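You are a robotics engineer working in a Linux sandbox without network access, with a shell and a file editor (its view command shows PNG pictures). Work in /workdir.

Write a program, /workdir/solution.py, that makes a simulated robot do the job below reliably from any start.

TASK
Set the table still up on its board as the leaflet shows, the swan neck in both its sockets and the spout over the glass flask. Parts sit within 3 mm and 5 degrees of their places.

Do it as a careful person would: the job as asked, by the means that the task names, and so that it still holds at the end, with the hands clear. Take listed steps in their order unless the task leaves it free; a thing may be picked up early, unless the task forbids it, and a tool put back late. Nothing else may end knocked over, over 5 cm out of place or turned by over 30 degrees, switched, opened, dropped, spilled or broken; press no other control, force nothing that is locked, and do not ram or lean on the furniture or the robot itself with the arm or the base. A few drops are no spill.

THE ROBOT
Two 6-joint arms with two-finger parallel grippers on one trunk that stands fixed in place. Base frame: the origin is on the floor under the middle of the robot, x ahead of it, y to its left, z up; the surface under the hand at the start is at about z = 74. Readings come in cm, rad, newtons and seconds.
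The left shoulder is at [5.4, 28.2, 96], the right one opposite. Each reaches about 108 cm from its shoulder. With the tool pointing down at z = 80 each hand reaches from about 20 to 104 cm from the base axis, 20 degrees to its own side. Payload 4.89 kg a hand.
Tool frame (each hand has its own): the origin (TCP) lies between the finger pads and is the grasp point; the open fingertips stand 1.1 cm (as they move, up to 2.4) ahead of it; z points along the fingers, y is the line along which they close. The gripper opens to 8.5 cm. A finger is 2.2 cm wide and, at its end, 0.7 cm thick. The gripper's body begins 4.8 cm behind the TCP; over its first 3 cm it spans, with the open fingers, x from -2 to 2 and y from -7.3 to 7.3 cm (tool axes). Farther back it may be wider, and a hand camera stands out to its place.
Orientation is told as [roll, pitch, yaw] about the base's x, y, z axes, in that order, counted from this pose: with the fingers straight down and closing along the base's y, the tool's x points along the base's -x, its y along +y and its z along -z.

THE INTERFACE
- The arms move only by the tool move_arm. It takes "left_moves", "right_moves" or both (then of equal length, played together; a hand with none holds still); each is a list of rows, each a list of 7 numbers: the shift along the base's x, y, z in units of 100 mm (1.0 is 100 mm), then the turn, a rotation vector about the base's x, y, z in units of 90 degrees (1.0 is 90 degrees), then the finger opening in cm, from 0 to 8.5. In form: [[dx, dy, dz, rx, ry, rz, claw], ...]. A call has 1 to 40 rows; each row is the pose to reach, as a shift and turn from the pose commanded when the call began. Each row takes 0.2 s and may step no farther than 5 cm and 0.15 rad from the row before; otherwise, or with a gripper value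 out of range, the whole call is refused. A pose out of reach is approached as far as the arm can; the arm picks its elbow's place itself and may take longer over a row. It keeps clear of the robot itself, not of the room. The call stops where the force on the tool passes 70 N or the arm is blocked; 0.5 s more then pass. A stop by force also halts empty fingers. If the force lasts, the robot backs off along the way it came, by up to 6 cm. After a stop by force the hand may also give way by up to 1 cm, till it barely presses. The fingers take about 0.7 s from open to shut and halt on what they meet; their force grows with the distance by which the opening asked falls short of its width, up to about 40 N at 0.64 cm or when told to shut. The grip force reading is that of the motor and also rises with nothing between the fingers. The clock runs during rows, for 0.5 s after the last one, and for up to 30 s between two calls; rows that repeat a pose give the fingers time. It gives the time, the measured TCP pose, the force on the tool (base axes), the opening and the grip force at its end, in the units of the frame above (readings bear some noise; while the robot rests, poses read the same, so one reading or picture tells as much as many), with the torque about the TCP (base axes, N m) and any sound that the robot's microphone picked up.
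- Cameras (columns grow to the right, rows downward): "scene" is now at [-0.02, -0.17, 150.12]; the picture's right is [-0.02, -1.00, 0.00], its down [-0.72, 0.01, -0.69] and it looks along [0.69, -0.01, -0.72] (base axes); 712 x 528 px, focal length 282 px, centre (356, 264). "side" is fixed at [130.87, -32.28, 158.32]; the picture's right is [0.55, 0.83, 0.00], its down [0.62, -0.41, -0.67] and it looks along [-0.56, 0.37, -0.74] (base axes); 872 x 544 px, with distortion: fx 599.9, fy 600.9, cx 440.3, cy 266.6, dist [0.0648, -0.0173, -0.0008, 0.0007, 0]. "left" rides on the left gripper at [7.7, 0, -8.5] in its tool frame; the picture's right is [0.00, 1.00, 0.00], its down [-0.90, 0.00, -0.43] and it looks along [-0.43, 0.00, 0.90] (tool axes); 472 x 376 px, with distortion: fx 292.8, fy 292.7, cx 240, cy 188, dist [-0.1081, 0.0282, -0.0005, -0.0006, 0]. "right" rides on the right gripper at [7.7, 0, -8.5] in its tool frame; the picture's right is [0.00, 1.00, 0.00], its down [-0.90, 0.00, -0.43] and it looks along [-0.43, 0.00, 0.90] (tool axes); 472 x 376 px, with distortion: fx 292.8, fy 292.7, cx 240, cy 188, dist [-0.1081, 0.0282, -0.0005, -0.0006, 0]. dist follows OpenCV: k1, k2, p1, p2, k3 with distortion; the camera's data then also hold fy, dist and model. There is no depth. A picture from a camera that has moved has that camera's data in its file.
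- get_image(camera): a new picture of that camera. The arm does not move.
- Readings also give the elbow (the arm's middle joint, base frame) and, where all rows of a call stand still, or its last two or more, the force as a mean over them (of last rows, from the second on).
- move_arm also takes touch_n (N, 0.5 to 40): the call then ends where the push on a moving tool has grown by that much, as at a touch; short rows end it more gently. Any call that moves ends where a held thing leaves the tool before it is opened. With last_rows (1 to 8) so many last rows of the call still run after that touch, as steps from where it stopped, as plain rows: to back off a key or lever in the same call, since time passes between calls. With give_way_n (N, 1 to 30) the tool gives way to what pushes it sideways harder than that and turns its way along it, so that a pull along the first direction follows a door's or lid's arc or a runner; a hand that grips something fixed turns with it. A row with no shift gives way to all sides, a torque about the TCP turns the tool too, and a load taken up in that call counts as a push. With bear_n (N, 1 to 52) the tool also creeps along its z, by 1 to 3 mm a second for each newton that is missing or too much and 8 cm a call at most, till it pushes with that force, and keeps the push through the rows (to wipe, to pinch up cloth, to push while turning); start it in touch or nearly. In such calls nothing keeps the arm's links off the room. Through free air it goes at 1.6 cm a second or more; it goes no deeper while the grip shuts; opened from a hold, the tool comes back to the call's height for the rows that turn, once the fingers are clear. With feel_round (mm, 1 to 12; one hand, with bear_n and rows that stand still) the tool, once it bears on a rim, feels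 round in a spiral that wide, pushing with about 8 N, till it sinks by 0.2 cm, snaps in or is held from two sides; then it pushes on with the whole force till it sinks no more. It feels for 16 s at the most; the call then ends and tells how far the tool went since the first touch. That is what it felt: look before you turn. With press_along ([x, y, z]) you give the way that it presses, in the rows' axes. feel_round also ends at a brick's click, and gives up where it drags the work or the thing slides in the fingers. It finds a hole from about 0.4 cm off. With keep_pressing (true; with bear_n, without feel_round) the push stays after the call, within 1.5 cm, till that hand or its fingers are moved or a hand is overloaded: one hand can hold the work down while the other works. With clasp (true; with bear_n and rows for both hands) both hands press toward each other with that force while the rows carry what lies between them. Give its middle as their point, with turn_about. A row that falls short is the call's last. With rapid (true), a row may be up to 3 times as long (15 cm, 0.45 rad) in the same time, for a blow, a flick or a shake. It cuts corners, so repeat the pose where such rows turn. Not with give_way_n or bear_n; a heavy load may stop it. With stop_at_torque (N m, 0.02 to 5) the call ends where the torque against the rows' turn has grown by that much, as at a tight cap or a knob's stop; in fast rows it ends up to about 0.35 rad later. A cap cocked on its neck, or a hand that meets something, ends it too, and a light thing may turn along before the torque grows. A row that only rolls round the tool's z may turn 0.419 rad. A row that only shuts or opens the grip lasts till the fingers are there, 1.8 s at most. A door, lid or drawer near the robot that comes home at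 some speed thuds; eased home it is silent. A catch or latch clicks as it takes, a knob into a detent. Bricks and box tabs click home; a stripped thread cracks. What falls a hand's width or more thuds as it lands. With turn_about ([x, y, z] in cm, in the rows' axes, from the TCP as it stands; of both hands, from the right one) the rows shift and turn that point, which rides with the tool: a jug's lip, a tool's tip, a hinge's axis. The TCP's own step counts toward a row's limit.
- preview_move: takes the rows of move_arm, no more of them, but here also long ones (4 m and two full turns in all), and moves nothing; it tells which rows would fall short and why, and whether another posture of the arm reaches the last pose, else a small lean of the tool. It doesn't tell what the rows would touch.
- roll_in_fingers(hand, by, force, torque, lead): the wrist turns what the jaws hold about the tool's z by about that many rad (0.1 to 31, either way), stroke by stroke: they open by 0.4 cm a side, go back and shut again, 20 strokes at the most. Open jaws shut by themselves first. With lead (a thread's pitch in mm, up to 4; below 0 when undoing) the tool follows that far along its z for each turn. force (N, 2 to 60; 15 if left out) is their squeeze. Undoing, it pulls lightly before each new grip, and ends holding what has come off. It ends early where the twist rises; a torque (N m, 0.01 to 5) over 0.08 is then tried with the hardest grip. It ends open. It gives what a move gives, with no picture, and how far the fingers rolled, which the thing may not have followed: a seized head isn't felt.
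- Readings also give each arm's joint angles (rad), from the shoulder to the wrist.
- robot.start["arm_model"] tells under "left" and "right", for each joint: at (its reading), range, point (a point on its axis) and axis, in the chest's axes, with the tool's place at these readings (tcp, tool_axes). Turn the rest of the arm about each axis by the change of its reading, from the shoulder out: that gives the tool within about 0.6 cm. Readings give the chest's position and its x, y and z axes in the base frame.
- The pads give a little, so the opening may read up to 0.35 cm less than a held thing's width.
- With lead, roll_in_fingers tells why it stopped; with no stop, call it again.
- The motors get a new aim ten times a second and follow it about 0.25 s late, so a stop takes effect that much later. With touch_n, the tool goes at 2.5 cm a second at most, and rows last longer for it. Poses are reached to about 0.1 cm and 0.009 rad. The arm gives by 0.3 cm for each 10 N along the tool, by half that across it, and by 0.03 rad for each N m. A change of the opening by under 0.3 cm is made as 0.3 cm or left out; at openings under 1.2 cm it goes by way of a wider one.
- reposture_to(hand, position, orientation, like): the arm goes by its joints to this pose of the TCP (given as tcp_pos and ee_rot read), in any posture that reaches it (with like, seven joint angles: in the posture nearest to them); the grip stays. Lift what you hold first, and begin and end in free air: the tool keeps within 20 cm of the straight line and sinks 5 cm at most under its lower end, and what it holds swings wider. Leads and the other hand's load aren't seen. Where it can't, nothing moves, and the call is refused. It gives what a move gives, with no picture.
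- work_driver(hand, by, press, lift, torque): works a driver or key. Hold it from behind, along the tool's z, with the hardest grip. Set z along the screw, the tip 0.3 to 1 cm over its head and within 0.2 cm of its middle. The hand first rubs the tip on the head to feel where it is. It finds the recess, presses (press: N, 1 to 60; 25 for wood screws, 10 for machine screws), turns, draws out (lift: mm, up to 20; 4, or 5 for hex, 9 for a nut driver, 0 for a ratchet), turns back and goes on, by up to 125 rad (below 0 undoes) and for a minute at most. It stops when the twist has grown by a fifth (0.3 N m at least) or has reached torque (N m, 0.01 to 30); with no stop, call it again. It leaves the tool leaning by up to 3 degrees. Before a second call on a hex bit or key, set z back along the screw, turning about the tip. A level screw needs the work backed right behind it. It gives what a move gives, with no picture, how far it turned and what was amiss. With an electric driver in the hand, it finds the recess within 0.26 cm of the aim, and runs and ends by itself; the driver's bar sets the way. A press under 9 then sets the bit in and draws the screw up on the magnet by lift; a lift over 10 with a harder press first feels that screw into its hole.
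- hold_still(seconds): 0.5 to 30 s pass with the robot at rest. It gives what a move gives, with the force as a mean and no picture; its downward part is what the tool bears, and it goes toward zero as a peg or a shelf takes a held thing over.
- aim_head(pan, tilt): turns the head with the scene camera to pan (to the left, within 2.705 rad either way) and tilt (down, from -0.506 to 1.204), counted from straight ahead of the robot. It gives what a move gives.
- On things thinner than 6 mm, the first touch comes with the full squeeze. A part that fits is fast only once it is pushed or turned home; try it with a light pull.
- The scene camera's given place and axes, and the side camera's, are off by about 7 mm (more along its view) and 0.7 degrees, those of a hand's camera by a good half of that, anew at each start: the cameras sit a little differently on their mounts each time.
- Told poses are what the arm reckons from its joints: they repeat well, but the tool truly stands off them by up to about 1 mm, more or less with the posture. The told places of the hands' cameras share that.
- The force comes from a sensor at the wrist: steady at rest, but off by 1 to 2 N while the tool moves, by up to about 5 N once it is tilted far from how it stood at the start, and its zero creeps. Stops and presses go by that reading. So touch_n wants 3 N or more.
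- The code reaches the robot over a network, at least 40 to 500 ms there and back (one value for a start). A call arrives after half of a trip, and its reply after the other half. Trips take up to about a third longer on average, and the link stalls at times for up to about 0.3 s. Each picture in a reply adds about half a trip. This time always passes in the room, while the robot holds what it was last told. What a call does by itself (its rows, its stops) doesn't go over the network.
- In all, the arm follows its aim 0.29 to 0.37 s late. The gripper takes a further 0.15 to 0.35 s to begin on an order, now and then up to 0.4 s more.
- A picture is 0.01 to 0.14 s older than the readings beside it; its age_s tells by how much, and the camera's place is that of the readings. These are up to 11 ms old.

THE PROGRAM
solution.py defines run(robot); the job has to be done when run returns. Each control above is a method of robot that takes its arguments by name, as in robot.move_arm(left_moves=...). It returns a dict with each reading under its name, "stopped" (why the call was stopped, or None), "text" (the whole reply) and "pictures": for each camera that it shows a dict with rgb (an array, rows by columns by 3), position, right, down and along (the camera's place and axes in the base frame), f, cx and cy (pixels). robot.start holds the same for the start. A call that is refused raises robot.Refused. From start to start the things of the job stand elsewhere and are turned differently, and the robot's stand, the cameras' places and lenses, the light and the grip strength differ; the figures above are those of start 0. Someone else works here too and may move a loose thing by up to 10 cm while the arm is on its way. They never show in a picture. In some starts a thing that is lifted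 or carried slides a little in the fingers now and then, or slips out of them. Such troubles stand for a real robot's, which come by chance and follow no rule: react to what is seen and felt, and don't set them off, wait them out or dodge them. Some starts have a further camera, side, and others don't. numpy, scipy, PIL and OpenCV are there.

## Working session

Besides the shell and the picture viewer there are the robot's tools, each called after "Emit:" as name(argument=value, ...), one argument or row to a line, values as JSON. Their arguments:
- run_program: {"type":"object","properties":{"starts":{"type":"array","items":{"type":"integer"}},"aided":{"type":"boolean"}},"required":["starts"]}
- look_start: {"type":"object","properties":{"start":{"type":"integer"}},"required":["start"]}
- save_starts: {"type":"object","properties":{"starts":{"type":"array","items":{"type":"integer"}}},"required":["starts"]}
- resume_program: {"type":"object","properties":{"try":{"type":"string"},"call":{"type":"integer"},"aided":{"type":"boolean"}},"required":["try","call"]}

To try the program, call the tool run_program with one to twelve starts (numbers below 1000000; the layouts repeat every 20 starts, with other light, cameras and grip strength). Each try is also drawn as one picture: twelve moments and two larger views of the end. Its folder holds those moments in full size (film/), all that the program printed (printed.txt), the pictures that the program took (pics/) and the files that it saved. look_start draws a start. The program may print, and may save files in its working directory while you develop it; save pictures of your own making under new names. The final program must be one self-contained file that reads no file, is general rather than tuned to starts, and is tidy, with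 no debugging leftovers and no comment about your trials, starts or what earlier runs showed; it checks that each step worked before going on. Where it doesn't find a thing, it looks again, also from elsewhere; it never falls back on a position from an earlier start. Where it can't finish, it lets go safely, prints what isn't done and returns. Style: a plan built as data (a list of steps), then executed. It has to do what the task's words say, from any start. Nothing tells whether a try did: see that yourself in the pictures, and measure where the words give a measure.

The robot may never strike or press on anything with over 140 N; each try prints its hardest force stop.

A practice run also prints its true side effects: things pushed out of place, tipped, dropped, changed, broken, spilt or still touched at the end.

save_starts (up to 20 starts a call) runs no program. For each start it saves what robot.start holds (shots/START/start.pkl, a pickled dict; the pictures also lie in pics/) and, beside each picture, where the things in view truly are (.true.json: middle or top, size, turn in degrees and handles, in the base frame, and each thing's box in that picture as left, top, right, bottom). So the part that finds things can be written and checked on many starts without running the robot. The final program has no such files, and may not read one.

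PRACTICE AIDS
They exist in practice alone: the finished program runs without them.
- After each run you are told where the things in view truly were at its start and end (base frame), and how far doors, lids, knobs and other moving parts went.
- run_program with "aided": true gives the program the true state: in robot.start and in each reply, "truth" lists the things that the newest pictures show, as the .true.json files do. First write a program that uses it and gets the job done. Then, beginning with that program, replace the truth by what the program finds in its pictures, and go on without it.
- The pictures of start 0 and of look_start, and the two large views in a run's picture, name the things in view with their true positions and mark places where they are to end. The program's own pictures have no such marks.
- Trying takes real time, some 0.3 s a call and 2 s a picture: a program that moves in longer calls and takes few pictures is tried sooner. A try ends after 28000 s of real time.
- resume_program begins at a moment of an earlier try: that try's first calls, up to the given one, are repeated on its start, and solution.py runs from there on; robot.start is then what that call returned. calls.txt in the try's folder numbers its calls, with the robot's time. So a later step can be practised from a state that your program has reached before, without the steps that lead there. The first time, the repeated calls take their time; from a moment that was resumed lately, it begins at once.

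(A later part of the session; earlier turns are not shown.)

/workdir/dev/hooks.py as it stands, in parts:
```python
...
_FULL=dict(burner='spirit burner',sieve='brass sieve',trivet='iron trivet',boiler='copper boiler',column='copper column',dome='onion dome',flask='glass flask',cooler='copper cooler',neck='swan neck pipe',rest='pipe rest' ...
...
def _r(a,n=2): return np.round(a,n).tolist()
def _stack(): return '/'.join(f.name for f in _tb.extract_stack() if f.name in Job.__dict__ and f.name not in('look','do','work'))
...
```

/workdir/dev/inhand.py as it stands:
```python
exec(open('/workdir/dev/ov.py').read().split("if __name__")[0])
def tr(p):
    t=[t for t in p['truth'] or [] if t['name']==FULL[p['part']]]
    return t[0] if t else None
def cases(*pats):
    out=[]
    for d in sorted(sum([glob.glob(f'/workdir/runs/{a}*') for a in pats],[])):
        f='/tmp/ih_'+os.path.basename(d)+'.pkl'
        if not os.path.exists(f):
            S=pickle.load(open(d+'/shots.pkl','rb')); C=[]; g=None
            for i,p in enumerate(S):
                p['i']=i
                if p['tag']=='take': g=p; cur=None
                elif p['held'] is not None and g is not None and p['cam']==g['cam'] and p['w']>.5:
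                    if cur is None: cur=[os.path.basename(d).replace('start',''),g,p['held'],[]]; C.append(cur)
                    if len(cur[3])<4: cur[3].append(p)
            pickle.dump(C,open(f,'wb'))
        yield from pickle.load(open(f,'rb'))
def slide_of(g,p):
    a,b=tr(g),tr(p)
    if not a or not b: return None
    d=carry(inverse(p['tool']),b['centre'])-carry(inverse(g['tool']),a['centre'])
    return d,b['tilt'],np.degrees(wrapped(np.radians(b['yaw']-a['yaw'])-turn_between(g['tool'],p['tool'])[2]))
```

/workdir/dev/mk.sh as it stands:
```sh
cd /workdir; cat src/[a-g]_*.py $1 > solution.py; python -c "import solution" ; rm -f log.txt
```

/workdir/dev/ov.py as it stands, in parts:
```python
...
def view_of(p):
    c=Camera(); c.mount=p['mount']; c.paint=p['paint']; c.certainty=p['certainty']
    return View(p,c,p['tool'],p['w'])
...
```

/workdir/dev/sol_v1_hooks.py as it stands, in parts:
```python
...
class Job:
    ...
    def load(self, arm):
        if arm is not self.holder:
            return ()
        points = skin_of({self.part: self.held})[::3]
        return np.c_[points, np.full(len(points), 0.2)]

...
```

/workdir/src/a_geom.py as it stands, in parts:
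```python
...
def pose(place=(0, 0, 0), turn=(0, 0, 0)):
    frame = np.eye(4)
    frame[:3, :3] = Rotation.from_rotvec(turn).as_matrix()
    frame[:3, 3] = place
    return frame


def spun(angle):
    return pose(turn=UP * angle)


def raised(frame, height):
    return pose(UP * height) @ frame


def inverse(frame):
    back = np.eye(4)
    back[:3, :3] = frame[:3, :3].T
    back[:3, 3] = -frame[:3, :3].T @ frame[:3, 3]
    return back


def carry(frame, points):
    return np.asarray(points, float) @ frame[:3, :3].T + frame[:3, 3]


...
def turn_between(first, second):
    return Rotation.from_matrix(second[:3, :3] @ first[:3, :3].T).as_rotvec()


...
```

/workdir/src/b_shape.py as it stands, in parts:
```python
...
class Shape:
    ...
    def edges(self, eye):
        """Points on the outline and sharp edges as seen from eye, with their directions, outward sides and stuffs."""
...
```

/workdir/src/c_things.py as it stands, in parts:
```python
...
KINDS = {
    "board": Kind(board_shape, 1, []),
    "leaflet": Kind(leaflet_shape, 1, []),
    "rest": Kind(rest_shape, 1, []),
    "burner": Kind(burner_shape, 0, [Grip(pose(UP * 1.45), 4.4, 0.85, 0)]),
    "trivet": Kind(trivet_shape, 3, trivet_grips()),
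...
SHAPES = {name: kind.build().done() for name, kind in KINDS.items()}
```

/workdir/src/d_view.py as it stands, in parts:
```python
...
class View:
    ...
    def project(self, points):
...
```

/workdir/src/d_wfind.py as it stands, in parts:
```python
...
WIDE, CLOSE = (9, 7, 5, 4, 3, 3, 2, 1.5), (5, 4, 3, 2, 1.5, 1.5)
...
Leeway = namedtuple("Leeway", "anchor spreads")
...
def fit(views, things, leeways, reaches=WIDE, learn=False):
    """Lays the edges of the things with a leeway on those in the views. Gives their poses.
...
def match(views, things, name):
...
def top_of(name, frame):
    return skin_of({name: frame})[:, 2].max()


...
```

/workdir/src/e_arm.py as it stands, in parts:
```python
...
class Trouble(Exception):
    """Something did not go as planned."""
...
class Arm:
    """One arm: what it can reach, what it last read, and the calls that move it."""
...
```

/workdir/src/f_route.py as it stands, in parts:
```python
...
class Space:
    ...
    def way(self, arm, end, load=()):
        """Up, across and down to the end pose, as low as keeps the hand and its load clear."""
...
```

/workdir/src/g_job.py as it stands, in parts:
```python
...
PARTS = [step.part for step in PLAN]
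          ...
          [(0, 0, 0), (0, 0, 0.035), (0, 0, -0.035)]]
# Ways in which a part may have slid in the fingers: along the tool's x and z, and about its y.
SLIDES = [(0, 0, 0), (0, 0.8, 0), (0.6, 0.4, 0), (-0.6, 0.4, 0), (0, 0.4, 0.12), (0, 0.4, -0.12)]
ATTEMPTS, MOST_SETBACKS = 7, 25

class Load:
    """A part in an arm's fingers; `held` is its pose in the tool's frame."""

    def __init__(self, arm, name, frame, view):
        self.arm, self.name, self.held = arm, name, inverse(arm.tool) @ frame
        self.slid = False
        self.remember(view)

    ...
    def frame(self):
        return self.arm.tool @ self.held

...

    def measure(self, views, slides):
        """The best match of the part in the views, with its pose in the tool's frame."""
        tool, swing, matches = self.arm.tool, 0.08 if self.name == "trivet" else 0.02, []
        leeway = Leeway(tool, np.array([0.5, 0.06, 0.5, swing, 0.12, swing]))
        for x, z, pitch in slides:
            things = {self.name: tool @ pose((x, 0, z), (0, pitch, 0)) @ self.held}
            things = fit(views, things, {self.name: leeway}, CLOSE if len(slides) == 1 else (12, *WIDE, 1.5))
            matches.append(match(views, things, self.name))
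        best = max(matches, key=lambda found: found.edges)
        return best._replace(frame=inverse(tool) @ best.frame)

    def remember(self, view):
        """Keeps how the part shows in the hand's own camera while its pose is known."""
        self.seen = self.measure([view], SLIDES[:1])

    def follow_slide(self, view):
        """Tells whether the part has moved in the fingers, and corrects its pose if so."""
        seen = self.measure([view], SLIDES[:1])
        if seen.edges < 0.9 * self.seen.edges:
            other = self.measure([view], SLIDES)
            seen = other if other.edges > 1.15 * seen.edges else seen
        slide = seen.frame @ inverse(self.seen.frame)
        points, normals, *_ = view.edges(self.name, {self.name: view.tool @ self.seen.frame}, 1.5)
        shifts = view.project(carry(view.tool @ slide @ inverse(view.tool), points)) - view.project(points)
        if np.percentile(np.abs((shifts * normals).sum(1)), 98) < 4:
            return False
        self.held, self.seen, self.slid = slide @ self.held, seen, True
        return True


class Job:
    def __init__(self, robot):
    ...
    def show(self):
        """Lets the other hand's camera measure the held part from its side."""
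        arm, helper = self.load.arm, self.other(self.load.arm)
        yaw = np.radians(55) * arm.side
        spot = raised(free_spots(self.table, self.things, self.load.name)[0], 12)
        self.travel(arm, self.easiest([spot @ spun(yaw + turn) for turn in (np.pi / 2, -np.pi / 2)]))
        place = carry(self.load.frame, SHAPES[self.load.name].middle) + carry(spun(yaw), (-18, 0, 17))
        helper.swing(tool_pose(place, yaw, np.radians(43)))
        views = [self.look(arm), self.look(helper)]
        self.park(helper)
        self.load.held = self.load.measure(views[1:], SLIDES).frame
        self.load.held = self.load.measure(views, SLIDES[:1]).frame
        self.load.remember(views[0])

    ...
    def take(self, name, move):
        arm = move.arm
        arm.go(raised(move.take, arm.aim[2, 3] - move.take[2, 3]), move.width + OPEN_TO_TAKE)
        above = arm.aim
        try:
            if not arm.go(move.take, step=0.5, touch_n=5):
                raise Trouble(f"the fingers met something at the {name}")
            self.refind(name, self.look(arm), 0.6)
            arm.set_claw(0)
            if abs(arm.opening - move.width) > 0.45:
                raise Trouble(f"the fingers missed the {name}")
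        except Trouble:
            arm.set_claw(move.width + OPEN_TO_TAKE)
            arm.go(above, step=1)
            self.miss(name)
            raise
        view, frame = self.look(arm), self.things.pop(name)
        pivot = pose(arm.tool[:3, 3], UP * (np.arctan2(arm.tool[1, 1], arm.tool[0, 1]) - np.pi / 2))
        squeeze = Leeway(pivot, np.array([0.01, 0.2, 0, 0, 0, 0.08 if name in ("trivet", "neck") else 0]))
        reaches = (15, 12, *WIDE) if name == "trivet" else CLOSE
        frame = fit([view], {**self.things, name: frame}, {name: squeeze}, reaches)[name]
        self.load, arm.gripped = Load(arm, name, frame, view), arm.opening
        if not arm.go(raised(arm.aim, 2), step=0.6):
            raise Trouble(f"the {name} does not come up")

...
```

```bash
cd /workdir && python - <<'E'
p='src/g_job.py'; s=open(p).read()
def rep(a,b,new):
    global s
    i=s.index(a); j=s.index(b,i); s=s[:i]+new+s[j:]
rep('# Ways in which','ATTEMPTS','''# How far a part may have slid down in the fingers.
SLIDES = (0, 0.4, 0.8, 1.2, 1.6)
''')
rep('    def measure','    def remember','''    def measure(self, views, slides=(0,)):
        """The best match of the part in the views, with its pose in the tool's frame."""
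        name, tool, matches = self.name, self.arm.tool, []
        across = spun(np.arctan2(tool[1, 1], tool[0, 1]) - np.pi / 2)
        pivot = pose((*self.frame[:2, 3], top_of(name, self.frame) - 1)) @ across
        spreads = {"trivet": (0.15, 0.1, 0.4, 0.03, 0.05, 0.08), "cooler": (0.1, 0.04, 0.4, 0.005, 0.03, 0.08)}
        leeway = Leeway(pivot, np.array(spreads.get(name, (0.1, 0.04, 0.4, 0.005, 0.03, 0.005))))
        for slide in slides:
            things = fit(views, {name: raised(self.frame, -slide)}, {name: leeway}, CLOSE if len(slides) == 1 else WIDE)
            matches.append(match(views, things, name))
        best = max(matches, key=lambda found: found.edges)
        return best._replace(frame=inverse(tool) @ best.frame)

''')
s=s.replace('measure([view], SLIDES[:1])','measure([view])').replace('measure(views, SLIDES[:1])','measure(views)')
open(p,'w').write(s)
E
cat > /tmp/t7.py <<'E'
exec(open('/workdir/dev/inhand.py').read())
class A: pass
def px(v,name,a,b):
    e=v.edges(name,{name:v.tool@a},1.5); P,N=e[:2]
    d=np.abs(((v.project(carry(v.tool@b@inverse(v.tool@a),P))-v.project(P))*N).sum(1)); return np.percentile(d,98)
def dd(L,m,tool):
    s=m.frame@inverse(L.seen.frame); c=carry(L.held,SHAPES[L.name].middle); d=carry(s,c)-c; t=np.degrees(turn_between(np.eye(4),s))
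    return '%.2f %4.1fpx [%5.2f %5.2f p%4.1f y%4.1f]'%(m.edges/L.seen.edges,px(v,L.name,L.seen.frame,m.frame),d[0],d[2],t[1],-t[2])
for r,g,h,P in cases(*sys.argv[1:]):
    name=g['part']; a=A(); a.tool=g['tool']; L=Load(a,name,g['tool']@h,view_of(g))
    for p in P[:3]:
        a.tool=p['tool']; v=view_of(p); m=L.measure([v]); s=slide_of(g,p)
        real=s and (np.linalg.norm(s[0])>.22 or (abs(s[2])>2 and KINDS[name].fold))
        if real or m.edges<.8*L.seen.edges or px(v,name,L.seen.frame,m.frame)>3.5:
            o=L.measure([v],SLIDES)
            print(r,name[:3],p['i'],p['tag'][-4:],dd(L,m,a.tool),'|',dd(L,o,a.tool),'|',s and '%s t%d y%.0f'%(np.round(s[0][::2],1),s[1],s[2]),'REAL' if real else '')
            if real: break
E
(python /tmp/t7.py 010 011 019 > /tmp/o1 & python /tmp/t7.py 017 >/tmp/o2; wait; cat /tmp/o1 /tmp/o2)
```

```text
010_1 col 50 e_up 0.70  1.9px [-0.13  0.12 p-0.2 y 0.0] | 0.85  6.0px [-0.14  0.28 p-2.5 y 0.0] | [-0. -0.] t0 y0 
010_1 dom 57 e_up 0.79  1.8px [-0.05  0.12 p-0.1 y-0.0] | 0.83  2.0px [-0.04  0.09 p-0.4 y-0.0] | [0.  0.1] t0 y-0 
010_1 coo 73 seat 1.00  4.1px [-0.11  0.06 p-0.0 y-1.8] | 1.12  4.6px [ 0.07 -0.03 p 1.5 y-1.5] | [0. 0.] t0 y-0 
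010_1 nec 80 e_up 1.02  3.6px [ 0.11 -0.06 p 0.1 y 0.2] | 1.04  3.8px [ 0.12 -0.09 p 0.3 y 0.2] | [0.1 0. ] t1 y0 
011_0 tri 31 seat 0.64  2.8px [ 0.06 -0.04 p-0.1 y-0.8] | 0.91  3.5px [-0.11 -0.03 p-0.5 y 0.6] | [-0.1 -0.1] t1 y0 
011_0 tri 32 e_up 0.61  3.1px [ 0.09 -0.06 p 0.1 y-1.0] | 0.87  3.2px [-0.12 -0.02 p-0.7 y 0.4] | [ 0.  -0.1] t1 y0 
011_3 tri 26 e_up 1.03  4.1px [ 0.02  0.13 p-0.3 y 3.2] | 1.04  4.6px [ 0.02  0.13 p-0.3 y 3.7] | [0.1 0.2] t1 y4 REAL
011_4 sie 43 seat 0.67  0.5px [ 0.02 -0.01 p-0.3 y-0.0] | 0.70 14.5px [ 0.21  0.72 p 0.7 y 0.0] | [0.1 0.1] t0 y1 
011_6 boi 33 e_up 0.74  2.2px [ 0.01  0.04 p 1.4 y-0.0] | 0.83  3.8px [-0.01  0.23 p 2.1 y-0.0] | [-0.  0.] t0 y-0 
011_6 fla 62 e_up 0.79  0.8px [-0.02  0.04 p 0.8 y-0.0] | 0.78  0.8px [-0.02  0.04 p 0.8 y-0.0] | [-0.1  0. ] t0 y-1 
011_6 fla 63 seat 0.76  2.6px [ 0.08 -0.01 p 1.9 y-0.0] | 0.81  2.9px [ 0.09 -0.04 p 2.3 y-0.0] | [-0.  0.] t0 y-1 
011_7 sie 44 seat 0.67  0.8px [-0.03  0.00 p-0.3 y-0.0] | 0.70  0.8px [-0.02  0.07 p-0.1 y-0.0] | [0. 0.] t0 y0 
011_7 fla 64 e_up 0.76  0.9px [ 0.02  0.04 p 0.0 y 0.0] | 0.76  0.9px [ 0.02  0.04 p 0.1 y 0.0] | [-0.  0.] t0 y-1 
011_7 fla 65 e_up 0.78  0.8px [ 0.01  0.04 p 0.0 y-0.0] | 0.79  0.8px [ 0.01  0.04 p-0.0 y-0.0] | [-0.  0.] t0 y0 
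011_7 fla 66 seat 0.75  0.5px [ 0.00  0.03 p-0.1 y-0.0] | 0.75  0.5px [ 0.00  0.03 p-0.2 y-0.0] | [-0.   0.1] t0 y0 
011_8 fla 63 seat 0.73  0.8px [-0.06  0.06 p-0.1 y 0.0] | 0.72  9.3px [-0.09  0.65 p-0.7 y-0.0] | [-0.  0.] t0 y0 
019_0 tri 27 e_up 0.68  2.9px [-0.00 -0.06 p-1.2 y 0.5] | 0.86  9.3px [-0.09  0.10 p-3.4 y 0.7] | [0.  0.1] t3 y0 
019_0 tri 28 seat 0.64  1.4px [-0.02 -0.05 p-0.4 y 0.6] | 0.75 10.4px [-0.02  0.28 p-2.2 y 0.4] | [-0.1  0.1] t1 y0 
019_0 sie 45 seat 0.70  0.5px [ 0.01  0.01 p-0.2 y 0.0] | 0.70  0.5px [ 0.02  0.01 p 0.0 y 0.0] | [0. 0.] t0 y-0 
019_0 col 52 e_up 0.94  5.0px [ 0.04  0.02 p-1.5 y-0.0] | 0.97  5.0px [ 0.06  0.02 p-1.5 y-0.0] | [0.1 0. ] t1 y2 
019_0 col 53 seat 0.80  6.5px [ 0.11 -0.05 p-2.2 y-0.0] | 0.97 10.9px [ 0.18  0.04 p-2.4 y-0.1] | [0.1 0.1] t1 y2 
019_0 dom 62 e_up 0.79  1.1px [-0.01 -0.04 p 0.3 y 0.0] | 0.79  0.9px [-0.01 -0.04 p 0.0 y 0.0] | [-0. -0.] t0 y-0 
019_0 coo 78 seat 0.80  2.2px [ 0.04  0.00 p 0.3 y 0.6] | 0.80  4.1px [ 0.03  0.12 p 1.2 y 0.2] | [0. 0.] t0 y1 
019_0 nec 84 e_up 0.60  3.0px [ 0.06  0.13 p 0.4 y 0.1] | 0.73 18.1px [ 0.31  0.96 p 1.5 y-0.1] | [0.2 1.2] t3 y0 REAL
019_2 sie 41 e_up 0.79  0.9px [ 0.03 -0.00 p-0.0 y 0.0] | 0.81  0.9px [ 0.04 -0.01 p-0.1 y 0.0] | [0. 0.] t0 y-0 
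019_2 sie 42 seat 0.74  0.5px [-0.01  0.03 p-0.1 y 0.0] | 0.74  0.6px [ 0.01  0.02 p-0.2 y 0.0] | [ 0.1 -0. ] t0 y-0 
019_2 coo 78 seat 0.78  1.9px [ 0.01  0.06 p-0.0 y-0.0] | 0.80  3.9px [ 0.08  0.08 p 1.1 y-0.4] | [0.1 0. ] t0 y-1 
019_2 nec 84 e_up 0.77  1.3px [-0.01  0.02 p-0.3 y-0.1] | 0.83  2.0px [-0.03  0.06 p-0.7 y-0.0] | [ 0.1 -0. ] t0 y0 
019_3 tri 26 e_up 0.89  4.5px [-0.04  0.12 p 1.2 y 1.4] | 1.04  6.7px [-0.07  0.13 p 0.8 y 4.1] | [-0.1  0.2] t1 y4 REAL
019_3 fla 76 e_up 0.78  0.6px [-0.05  0.07 p-0.4 y 0.0] | 0.78  1.0px [-0.06  0.07 p-0.9 y 0.0] | [-0.  0.] t0 y0 
019_3 fla 77 seat 0.63  0.7px [-0.01  0.03 p 0.7 y 0.0] | 0.63  1.3px [-0.01  0.02 p 1.2 y 0.0] | [-0.1 -0. ] t0 y0 
019_3 coo 83 e_up 1.12  2.7px [ 0.04  0.02 p 0.9 y-1.4] | 1.40  5.1px [ 0.10  0.03 p-0.4 y-1.8] | [-0.1  0.2] t0 y-4 REAL
019_3 nec 99 e_up 0.93  2.2px [-0.04  0.07 p 0.4 y 0.1] | 0.96  2.6px [-0.06  0.26 p 0.2 y 0.2] | [-0.1  0.3] t1 y0 REAL
019_5 sie 41 seat 0.72  1.0px [-0.00 -0.01 p-1.0 y 0.0] | 0.72  1.0px [ 0.00 -0.02 p-1.0 y 0.0] | [ 0. -0.] t0 y-0 
019_7 sie 41 seat 0.70  0.8px [-0.02  0.07 p-0.2 y-0.0] | 0.69  1.5px [-0.03 -0.06 p 0.2 y-0.0] | [0.1 0. ] t0 y0 
019_7 dom 57 e_up 0.76  1.3px [-0.04  0.01 p 0.5 y-0.0] | 0.78  1.4px [-0.03 -0.00 p 0.5 y 0.0] | [-0. -0.] t0 y0 
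019_7 fla 83 e_up 1.04  2.1px [-0.20  0.35 p 1.0 y 0.0] | 1.06  2.3px [-0.28  0.45 p 1.0 y 0.0] | [0.2 0. ] t1 y0 REAL
019_9 dom 61 e_up 0.71  2.1px [-0.00  0.23 p 2.1 y 0.0] | 0.90  8.0px [ 0.06  0.53 p 1.0 y 0.0] | [0.1 0.6] t1 y0 REAL
019_9 fla 71 e_up 0.79  1.2px [-0.05 -0.01 p-0.3 y-0.0] | 0.79  1.2px [-0.05 -0.01 p-0.3 y-0.0] | [ 0. -0.] t0 y-0 
019_9 fla 72 e_up 0.79  1.0px [-0.05  0.05 p-0.5 y-0.0] | 0.70  0.7px [ 0.01  0.01 p 0.3 y 0.0] | [ 0. -0.] t0 y-0 
019_9 fla 73 seat 0.67  0.8px [-0.03 -0.01 p-0.3 y-0.0] | 0.64  2.3px [-0.09  0.02 p-1.1 y-0.0] | [ 0. -0.] t0 y-0 
019_9 coo 79 e_up 0.46  2.5px [-0.10  0.16 p 0.5 y 1.1] | 0.98 25.2px [-0.03  1.06 p 0.2 y-1.6] | [-0.2  1.1] t0 y-3 REAL
017_0 tri 27 e_up 0.94  7.2px [-0.07  0.19 p-1.8 y 0.8] | 1.26  8.6px [-0.23  0.30 p-3.3 y-1.6] | [-0.1  0.2] t4 y-1 
017_0 tri 28 seat 1.23  7.7px [-0.09  0.18 p-2.2 y-0.2] | 1.36  8.9px [-0.23  0.32 p-3.2 y-1.4] | [-0.1  0.2] t4 y-1 REAL
017_13 col 47 e_up 0.76  1.1px [ 0.00 -0.05 p-0.1 y-0.0] | 0.98  0.6px [-0.05  0.06 p 0.1 y-0.0] | [-0.  0.] t0 y-0 
017_15 sie 41 seat 0.68  0.9px [ 0.01  0.04 p-0.2 y-0.0] | 0.74 14.9px [ 0.25  0.76 p 0.0 y-0.0] | [-0.  -0.1] t0 y1 
017_15 col 47 e_up 0.78  1.4px [ 0.05 -0.09 p-0.5 y-0.0] | 0.98  1.0px [ 0.02  0.02 p 0.0 y-0.0] | [ 0.  -0.1] t0 y-0 
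017_15 nec 76 e_up 0.78  1.3px [ 0.01  0.14 p-0.1 y-0.1] | 0.79  1.4px [ 0.01  0.14 p-0.1 y-0.1] | [-0.1 -0.1] t0 y-0 
017_15 nec 77 seat 0.73  1.8px [ 0.04 -0.08 p 0.6 y 0.1] | 0.74  2.7px [ 0.07 -0.14 p 0.9 y 0.1] | [-0.1 -0. ] t0 y0 
017_4 sie 46 seat 0.71  0.2px [-0.00 -0.01 p-0.1 y 0.0] | 0.74 11.0px [ 0.20  0.48 p 0.2 y-0.0] | [0.  0.1] t0 y0 
017_4 col 52 e_up 0.92  4.1px [ 0.09 -0.02 p-0.8 y-0.0] | 0.93 13.6px [ 0.11  0.22 p-2.5 y-0.0] | [0. 0.] t0 y0 
017_4 col 53 seat 0.76  3.0px [ 0.06 -0.00 p-0.5 y-0.0] | 1.08  1.3px [ 0.01  0.01 p 0.4 y-0.0] | [0. 0.] t0 y-0 
017_4 nec 81 e_up 0.69  2.1px [-0.06  0.01 p-0.4 y-0.1] | 0.71  3.0px [-0.10 -0.12 p-0.4 y-0.0] | [-0.  -0.1] t0 y0 
017_4 nec 82 seat 0.65  1.7px [ 0.04 -0.07 p 0.7 y-0.0] | 0.79  3.4px [-0.11 -0.13 p-0.5 y 0.1] | [-0. -0.] t0 y0 
017_7 sie 41 seat 0.76  0.5px [-0.02  0.06 p-0.1 y 0.0] | 0.77  0.7px [-0.02  0.08 p-0.0 y 0.0] | [ 0. -0.] t0 y-0 
017_7 dom 54 e_up 0.74  1.2px [-0.05  0.00 p 0.2 y 0.0] | 0.75  1.2px [-0.04 -0.01 p 0.1 y 0.0] | [ 0. -0.] t1 y0 
017_9 tri 26 e_up 0.67  5.4px [-0.09  0.17 p-2.2 y-1.3] | 1.06 13.4px [-0.06  0.56 p-0.2 y-4.2] | [-0.   0.6] t1 y-4 REAL
```

```bash
cd /workdir && python - <<'E'
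p='src/g_job.py'; s=open(p).read()
s=s.replace('def __init__(self, arm, name, frame, view):','def __init__(self, arm, name, frame, view, things):')
s=s.replace('''        self.slid = False
        self.remember''','''        self.things, self.slid = things, False
        self.remember''')
s=s.replace('''            things = fit(views, {name: raised(self.frame, -slide)}, {name: leeway}, CLOSE if len(slides) == 1 else WIDE)
''','''            things = {**self.things, name: raised(self.frame, -slide)}
            things.update(fit(views, things, {name: leeway}, CLOSE if len(slides) == 1 else WIDE))
''')
s=s.replace('Load(arm, name, frame, view)','Load(arm, name, frame, view, self.things)')
s=s.replace('''        if seen.edges < 0.9 * self.seen.edges:
            other = self.measure([view], SLIDES)
            seen = other if other.edges > 1.15 * seen.edges else seen
''','''        other = self.measure([view], SLIDES)
        seen = other if other.edges > 1.14 * seen.edges else seen
''')
open(p,'w').write(s)
E
cat > dev/drop.py <<'E'

import random as _rnd
_DROPS=list(PARTS); _fo=Arm.follow; _RANGE=(.1,1.); _SKIP=True
def _follow(self,way,claw=None,**o):
    j=_J[0]
    if j.load and j.load.arm is self and j.load.name in _DROPS and _stack().endswith('hover/travel') and len(way)>8:
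        name=j.load.name; _DROPS.remove(name); k=min(int(len(way)*_rnd.uniform(*_RANGE)),len(way)-1,34); w=way[:k+5]+[way[-1]]*max(0,k+5-len(way))
        rows=[[*((t[:3,3]-self.aim[:3,3])/10).tolist(),*(turn_between(self.aim,t)/(np.pi/2)).tolist(),0. if i<k else float(min(self.opening+2.5,8.5))] for i,t in enumerate(w)]
        self.reading=self.robot.move_arm(**{self.hand+'_moves':rows}); self.aim=w[-1]; self.robot.hold_still(seconds=2)
        self.reading=self.robot.move_arm(**{self.hand+'_moves':[[0,0,0,0,0,0,0.]]}); self.robot.get_image(camera='scene'); t=_T[_FULL[name]]
        print('DROP',name,'%d/%d h%.0f'%(k,len(way),(way[min(k+1,len(way)-1)]@j.load.held)[2,3]-74),'-> tilt',t['tilt'],'z',t['foot_top_z'][0],'board',_r(carry(inverse(j.things['board']),t['centre'])[:2],0),'call',self.robot.n)
        self.reading['stopped']='left the tool'
        raise Trouble('dropped')
    return _fo(self,way,claw,**o)
Arm.follow=_follow
MOST_SETBACKS=14
E
sed -i 's/cat src\/\[a-g\]_\*.py $1/cat src\/[a-g]_*.py "$@"/' dev/mk.sh; sh dev/mk.sh dev/hooks.py dev/drop.py
```

```text
(no output)
```

Emit:
run_program(
  starts=[1,4,6,8],
  aided=true,
)

```text
start 1: the program ran to its end; ended at 1550 s after 680 calls; force stops 0; side effects: none; picture: runs/020_start1/film.png
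truly, at the start (base frame, cm): still board middle [71.9, 12.3, 79.1], turned 91.0 degrees; spirit burner middle [51.8, 11.8, 75.7], turned -150.0 degrees; iron trivet middle [70.2, 37.1, 76.2], turned -74.0 degrees; copper boiler middle [55.6, 41.8, 77.5], turned 168.0 degrees; brass sieve middle [52.9, 20.2, 75.7], turned -153.0 degrees; copper column middle [71.5, 48.8, 76.5], turned 101.0 degrees; onion dome middle [50.4, -8.9, 76.9], turned -21.0 degrees; copper cooler middle [60.4, -19.9, 78.5], turned -158.0 degrees; swan neck pipe middle [78.8, -14.3, 80.2], turned -98.0 degrees; glass flask middle [58.6, 0.4, 76.5], turned -131.0 degrees; pipe rest middle [78.8, -14.3, 77.7], turned -98.0 degrees
truly, at the end (base frame, cm): still board middle [71.9, 12.3, 79.1], turned 91.0 degrees; spirit burner middle [66.4, 6.6, 77.9], turned -161.0 degrees; iron trivet middle [70.2, 37.1, 76.2], turned -74.0 degrees; copper boiler middle [55.6, 41.8, 77.5], turned 168.0 degrees; brass sieve middle [52.9, 20.2, 75.7], turned -153.0 degrees; copper column middle [71.5, 48.8, 76.5], turned 101.0 degrees; onion dome middle [50.4, -8.9, 76.9], turned -21.0 degrees; copper cooler middle [60.4, -19.9, 78.5], turned -158.0 degrees; swan neck pipe middle [78.8, -14.3, 80.2], turned -98.0 degrees; glass flask middle [58.6, 0.4, 76.5], turned -131.0 degrees
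DROP burner 12/22 h6 -> tilt 11 z 75.7 board [-6.0, 6.0] call 49
At the burner: dropped.
At the burner: the burner is nowhere to be seen.
At the burner: the burner is nowhere to be seen.
At the burner: the burner is nowhere to be seen.
At the burner: the burner is nowhere to be seen.
At the burner: the burner is nowhere to be seen.
At the burner: the burner is nowhere to be seen.
At the burner: the burner is nowhere to be seen.
At the burner: the burner is nowhere to be seen.
At the burner: the burner is nowhere to be seen.
At the burner: the burner is nowhere to be seen.
At the burner: the burner is nowhere to be seen.
At the burner: the burner is nowhere to be seen.
At the burner: the burner is nowhere to be seen.
At the burner: the burner is nowhere to be seen.
highs | 
final bur 6.09 t11, tri 32.90 y-45, boi 41.34, sie 27.25, col 46.01, dom 29.82, fla 26.45, coo 38.65 y111, nec 29.65 y171

start 4: the program ran to its end; ended at 1508 s after 689 calls; force stops 0; side effects: alembic sieve was dropped, not set down; alembic column was dropped, not set down; alembic hat was dropped, not set down; picture: runs/020_start4/film.png
truly, at the start (base frame, cm): still board middle [81.1, -3.3, 79.1], turned -167.0 degrees; spirit burner middle [58.9, 5.4, 75.7], turned -84.0 degrees; iron trivet middle [79.5, 26.2, 76.2], turned 1.0 degrees; copper boiler middle [60.5, 34.5, 77.5], turned -73.0 degrees; brass sieve middle [49.0, 18.1, 75.7], turned -178.0 degrees; copper column middle [74.9, 46.8, 76.5], turned -162.0 degrees; onion dome middle [58.2, 16.1, 76.9], turned 126.0 degrees; copper cooler middle [56.1, -21.2, 78.5], turned -144.0 degrees; swan neck pipe middle [81.4, -25.6, 80.2], turned -90.0 degrees; glass flask middle [59.5, -41.1, 76.5],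 turned 52.0 degrees; pipe rest middle [81.4, -25.6, 77.7], turned -90.0 degrees
truly, at the end (base frame, cm): still board middle [73.1, -4.0, 79.1], turned -167.0 degrees; spirit burner middle [80.9, -2.3, 77.5], turned -104.0 degrees; iron trivet middle [80.9, -2.2, 78.0], turned -47.0 degrees; copper boiler middle [81.0, -2.3, 83.2], turned -120.0 degrees; brass sieve middle [81.0, -2.2, 86.8], turned -166.0 degrees; copper column middle [80.9, -2.3, 88.2], turned 169.0 degrees; onion dome middle [81.0, -2.3, 92.6], turned 109.0 degrees; copper cooler middle [79.2, 5.8, 78.0], turned -71.0 degrees; swan neck pipe middle [81.4, -25.6, 80.2], turned -90.0 degrees; glass flask middle [62.4, -6.6, 78.3], turned 89.0 degrees
DROP burner 8/31 h12 -> tilt 0 z 74.0 board [19.0, -14.0] call 50
At the burner: dropped.
At the burner: the board is not where it was.
DROP trivet 18/24 h7 -> tilt 0 z 75.8 board [-8.0, -1.0] call 131
At the trivet: dropped.
At the trivet: the trivet is not where it was.
DROP boiler 17/25 h9 -> tilt 0 z 74.0 board [-5.0, -13.0] call 215
At the boiler: dropped.
DROP sieve 11/32 h17 -> tilt 0 z 74.0 board [17.0, -26.0] call 265
At the sieve: dropped.
DROP column 12/37 h18 -> tilt 0 z 74.0 board [-13.0, -49.0] call 315
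At the column: dropped.
DROP dome 11/26 h20 -> tilt 0 z 74.0 board [9.0, -22.0] call 365
At the dome: dropped.
DROP flask 3/33 h9 -> tilt 0 z 74.0 board [22.0, 33.0] call 413
At the flask: dropped.
DROP cooler 17/24 h14 -> tilt 90 z 72.8 board [-8.0, -8.0] call 463
At the cooler: dropped.
At the cooler: the cooler is nowhere to be seen.
At the cooler: the cooler is nowhere to be seen.
At the cooler: the cooler is nowhere to be seen.
At the cooler: the cooler is nowhere to be seen.
At the cooler: the cooler is nowhere to be seen.
highs tri0.25 | search bur, search boa, search tri, search tri, slid tri, search tri=done, search boi, search sie, search col, search dom, search fla
final bur 0.10, tri 0.01, boi 0.14, sie 0.11, col 0.10, dom 0.14, fla 0.13, coo 18.63 y96 t90, nec 27.01 y77

start 6: the program ran to its end; ended at 1424 s after 681 calls; force stops 0; side effects: none; picture: runs/020_start6/film.png
truly, at the start (base frame, cm): still board middle [78.9, 8.7, 79.1], turned -89.0 degrees; spirit burner middle [77.3, 47.3, 75.7], turned 153.0 degrees; iron trivet middle [78.5, 37.0, 76.2], turned 3.0 degrees; copper boiler middle [56.0, 48.7, 77.5], turned -59.0 degrees; brass sieve middle [50.1, 8.7, 75.7], turned -75.0 degrees; copper column middle [68.7, 47.7, 76.5], turned 22.0 degrees; onion dome middle [60.6, 14.2, 76.9], turned -151.0 degrees; copper cooler middle [66.3, -11.3, 78.5], turned -84.0 degrees; swan neck pipe middle [77.6, -19.5, 80.2], turned -112.0 degrees; glass flask middle [56.2, -15.8, 76.5], turned -66.0 degrees; pipe rest middle [77.6, -19.5, 77.7], turned -112.0 degrees
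truly, at the end (base frame, cm): still board middle [78.9, 8.7, 79.1], turned -89.0 degrees; spirit burner middle [73.1, 18.7, 77.5], turned 89.0 degrees; iron trivet middle [78.5, 37.0, 76.2], turned 3.0 degrees; copper boiler middle [56.0, 48.7, 77.5], turned -59.0 degrees; brass sieve middle [50.1, 8.7, 75.7], turned -75.0 degrees; copper column middle [68.7, 47.7, 76.5], turned 22.0 degrees; onion dome middle [60.6, 14.2, 76.9], turned -151.0 degrees; copper cooler middle [66.3, -11.3, 78.5], turned -84.0 degrees; swan neck pipe middle [77.6, -19.5, 80.2], turned -112.0 degrees; glass flask middle [56.2, -15.8, 76.5], turned -66.0 degrees
DROP burner 21/25 h5 -> tilt 0 z 75.8 board [-8.0, -0.0] call 50
At the burner: dropped.
At the burner: the burner is nowhere to be seen.
At the burner: the burner is nowhere to be seen.
At the burner: the burner is nowhere to be seen.
At the burner: the burner is nowhere to be seen.
At the burner: the burner is nowhere to be seen.
At the burner: the burner is nowhere to be seen.
At the burner: the burner is nowhere to be seen.
At the burner: the burner is nowhere to be seen.
At the burner: the burner is nowhere to be seen.
At the burner: the burner is nowhere to be seen.
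At the burner: the burner is nowhere to be seen.
At the burner: the burner is nowhere to be seen.
At the burner: the burner is nowhere to be seen.
At the burner: the burner is nowhere to be seen.
highs | 
final bur 6.00, tri 20.38 y-28, boi 39.68, sie 31.76, col 34.63, dom 24.14, fla 26.64, coo 20.08 y5, nec 32.94 y-23

start 8: the program ran to its end; ended at 1537 s after 648 calls; force stops 0; side effects: none; picture: runs/020_start8/film.png
truly, at the start (base frame, cm): still board middle [70.7, -8.7, 79.1], turned 6.0 degrees; spirit burner middle [58.5, 3.6, 75.7], turned 77.0 degrees; iron trivet middle [69.5, 25.5, 76.2], turned -124.0 degrees; copper boiler middle [56.5, 40.3, 77.5], turned 86.0 degrees; brass sieve middle [54.8, 17.9, 75.7], turned -128.0 degrees; copper column middle [68.8, 39.6, 76.5], turned 165.0 degrees; onion dome middle [46.7, -12.8, 76.9], turned -154.0 degrees; copper cooler middle [56.3, -34.1, 78.5], turned 81.0 degrees; swan neck pipe middle [66.6, -27.6, 80.2], turned -77.0 degrees; glass flask middle [47.0, -38.2, 76.5], turned 114.0 degrees; pipe rest middle [66.6, -27.6, 77.7], turned -77.0 degrees; leaflet middle [91.9, 30.8, 87.3], turned -100.0 degrees
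truly, at the end (base frame, cm): still board middle [70.7, -8.7, 79.1], turned 6.0 degrees; spirit burner middle [58.3, -5.5, 77.5], turned 90.0 degrees; iron trivet middle [69.5, 25.5, 76.2], turned -124.0 degrees; copper boiler middle [56.5, 40.3, 77.5], turned 86.0 degrees; brass sieve middle [54.8, 17.9, 75.7], turned -128.0 degrees; copper column middle [68.8, 39.6, 76.5], turned 165.0 degrees; onion dome middle [46.7, -12.8, 76.9], turned -154.0 degrees; copper cooler middle [56.3, -34.1, 78.5], turned 81.0 degrees; swan neck pipe middle [66.6, -27.6, 80.2], turned -77.0 degrees; glass flask middle [47.0, -38.2, 76.5], turned 114.0 degrees
DROP burner 17/19 h4 -> tilt 0 z 75.8 board [-8.0, -0.0] call 50
At the burner: dropped.
At the burner: the burner is nowhere to be seen.
At the burner: the burner is nowhere to be seen.
At the burner: the burner is nowhere to be seen.
At the burner: the burner is nowhere to be seen.
At the burner: the burner is nowhere to be seen.
At the burner: no grip brings the burner to its place.
At the burner: the burner is nowhere to be seen.
At the burner: the burner is nowhere to be seen.
At the burner: the burner is nowhere to be seen.
At the burner: the burner is nowhere to be seen.
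At the burner: the burner is nowhere to be seen.
At the burner: the burner is nowhere to be seen.
At the burner: the burner is nowhere to be seen.
At the burner: the burner is nowhere to be seen.
highs | search bur
final bur 6.00, tri 35.73 y-10, boi 50.55, sie 30.64, col 50.87, dom 22.68, fla 46.29, coo 34.78 y75, nec 23.66 y-83
```

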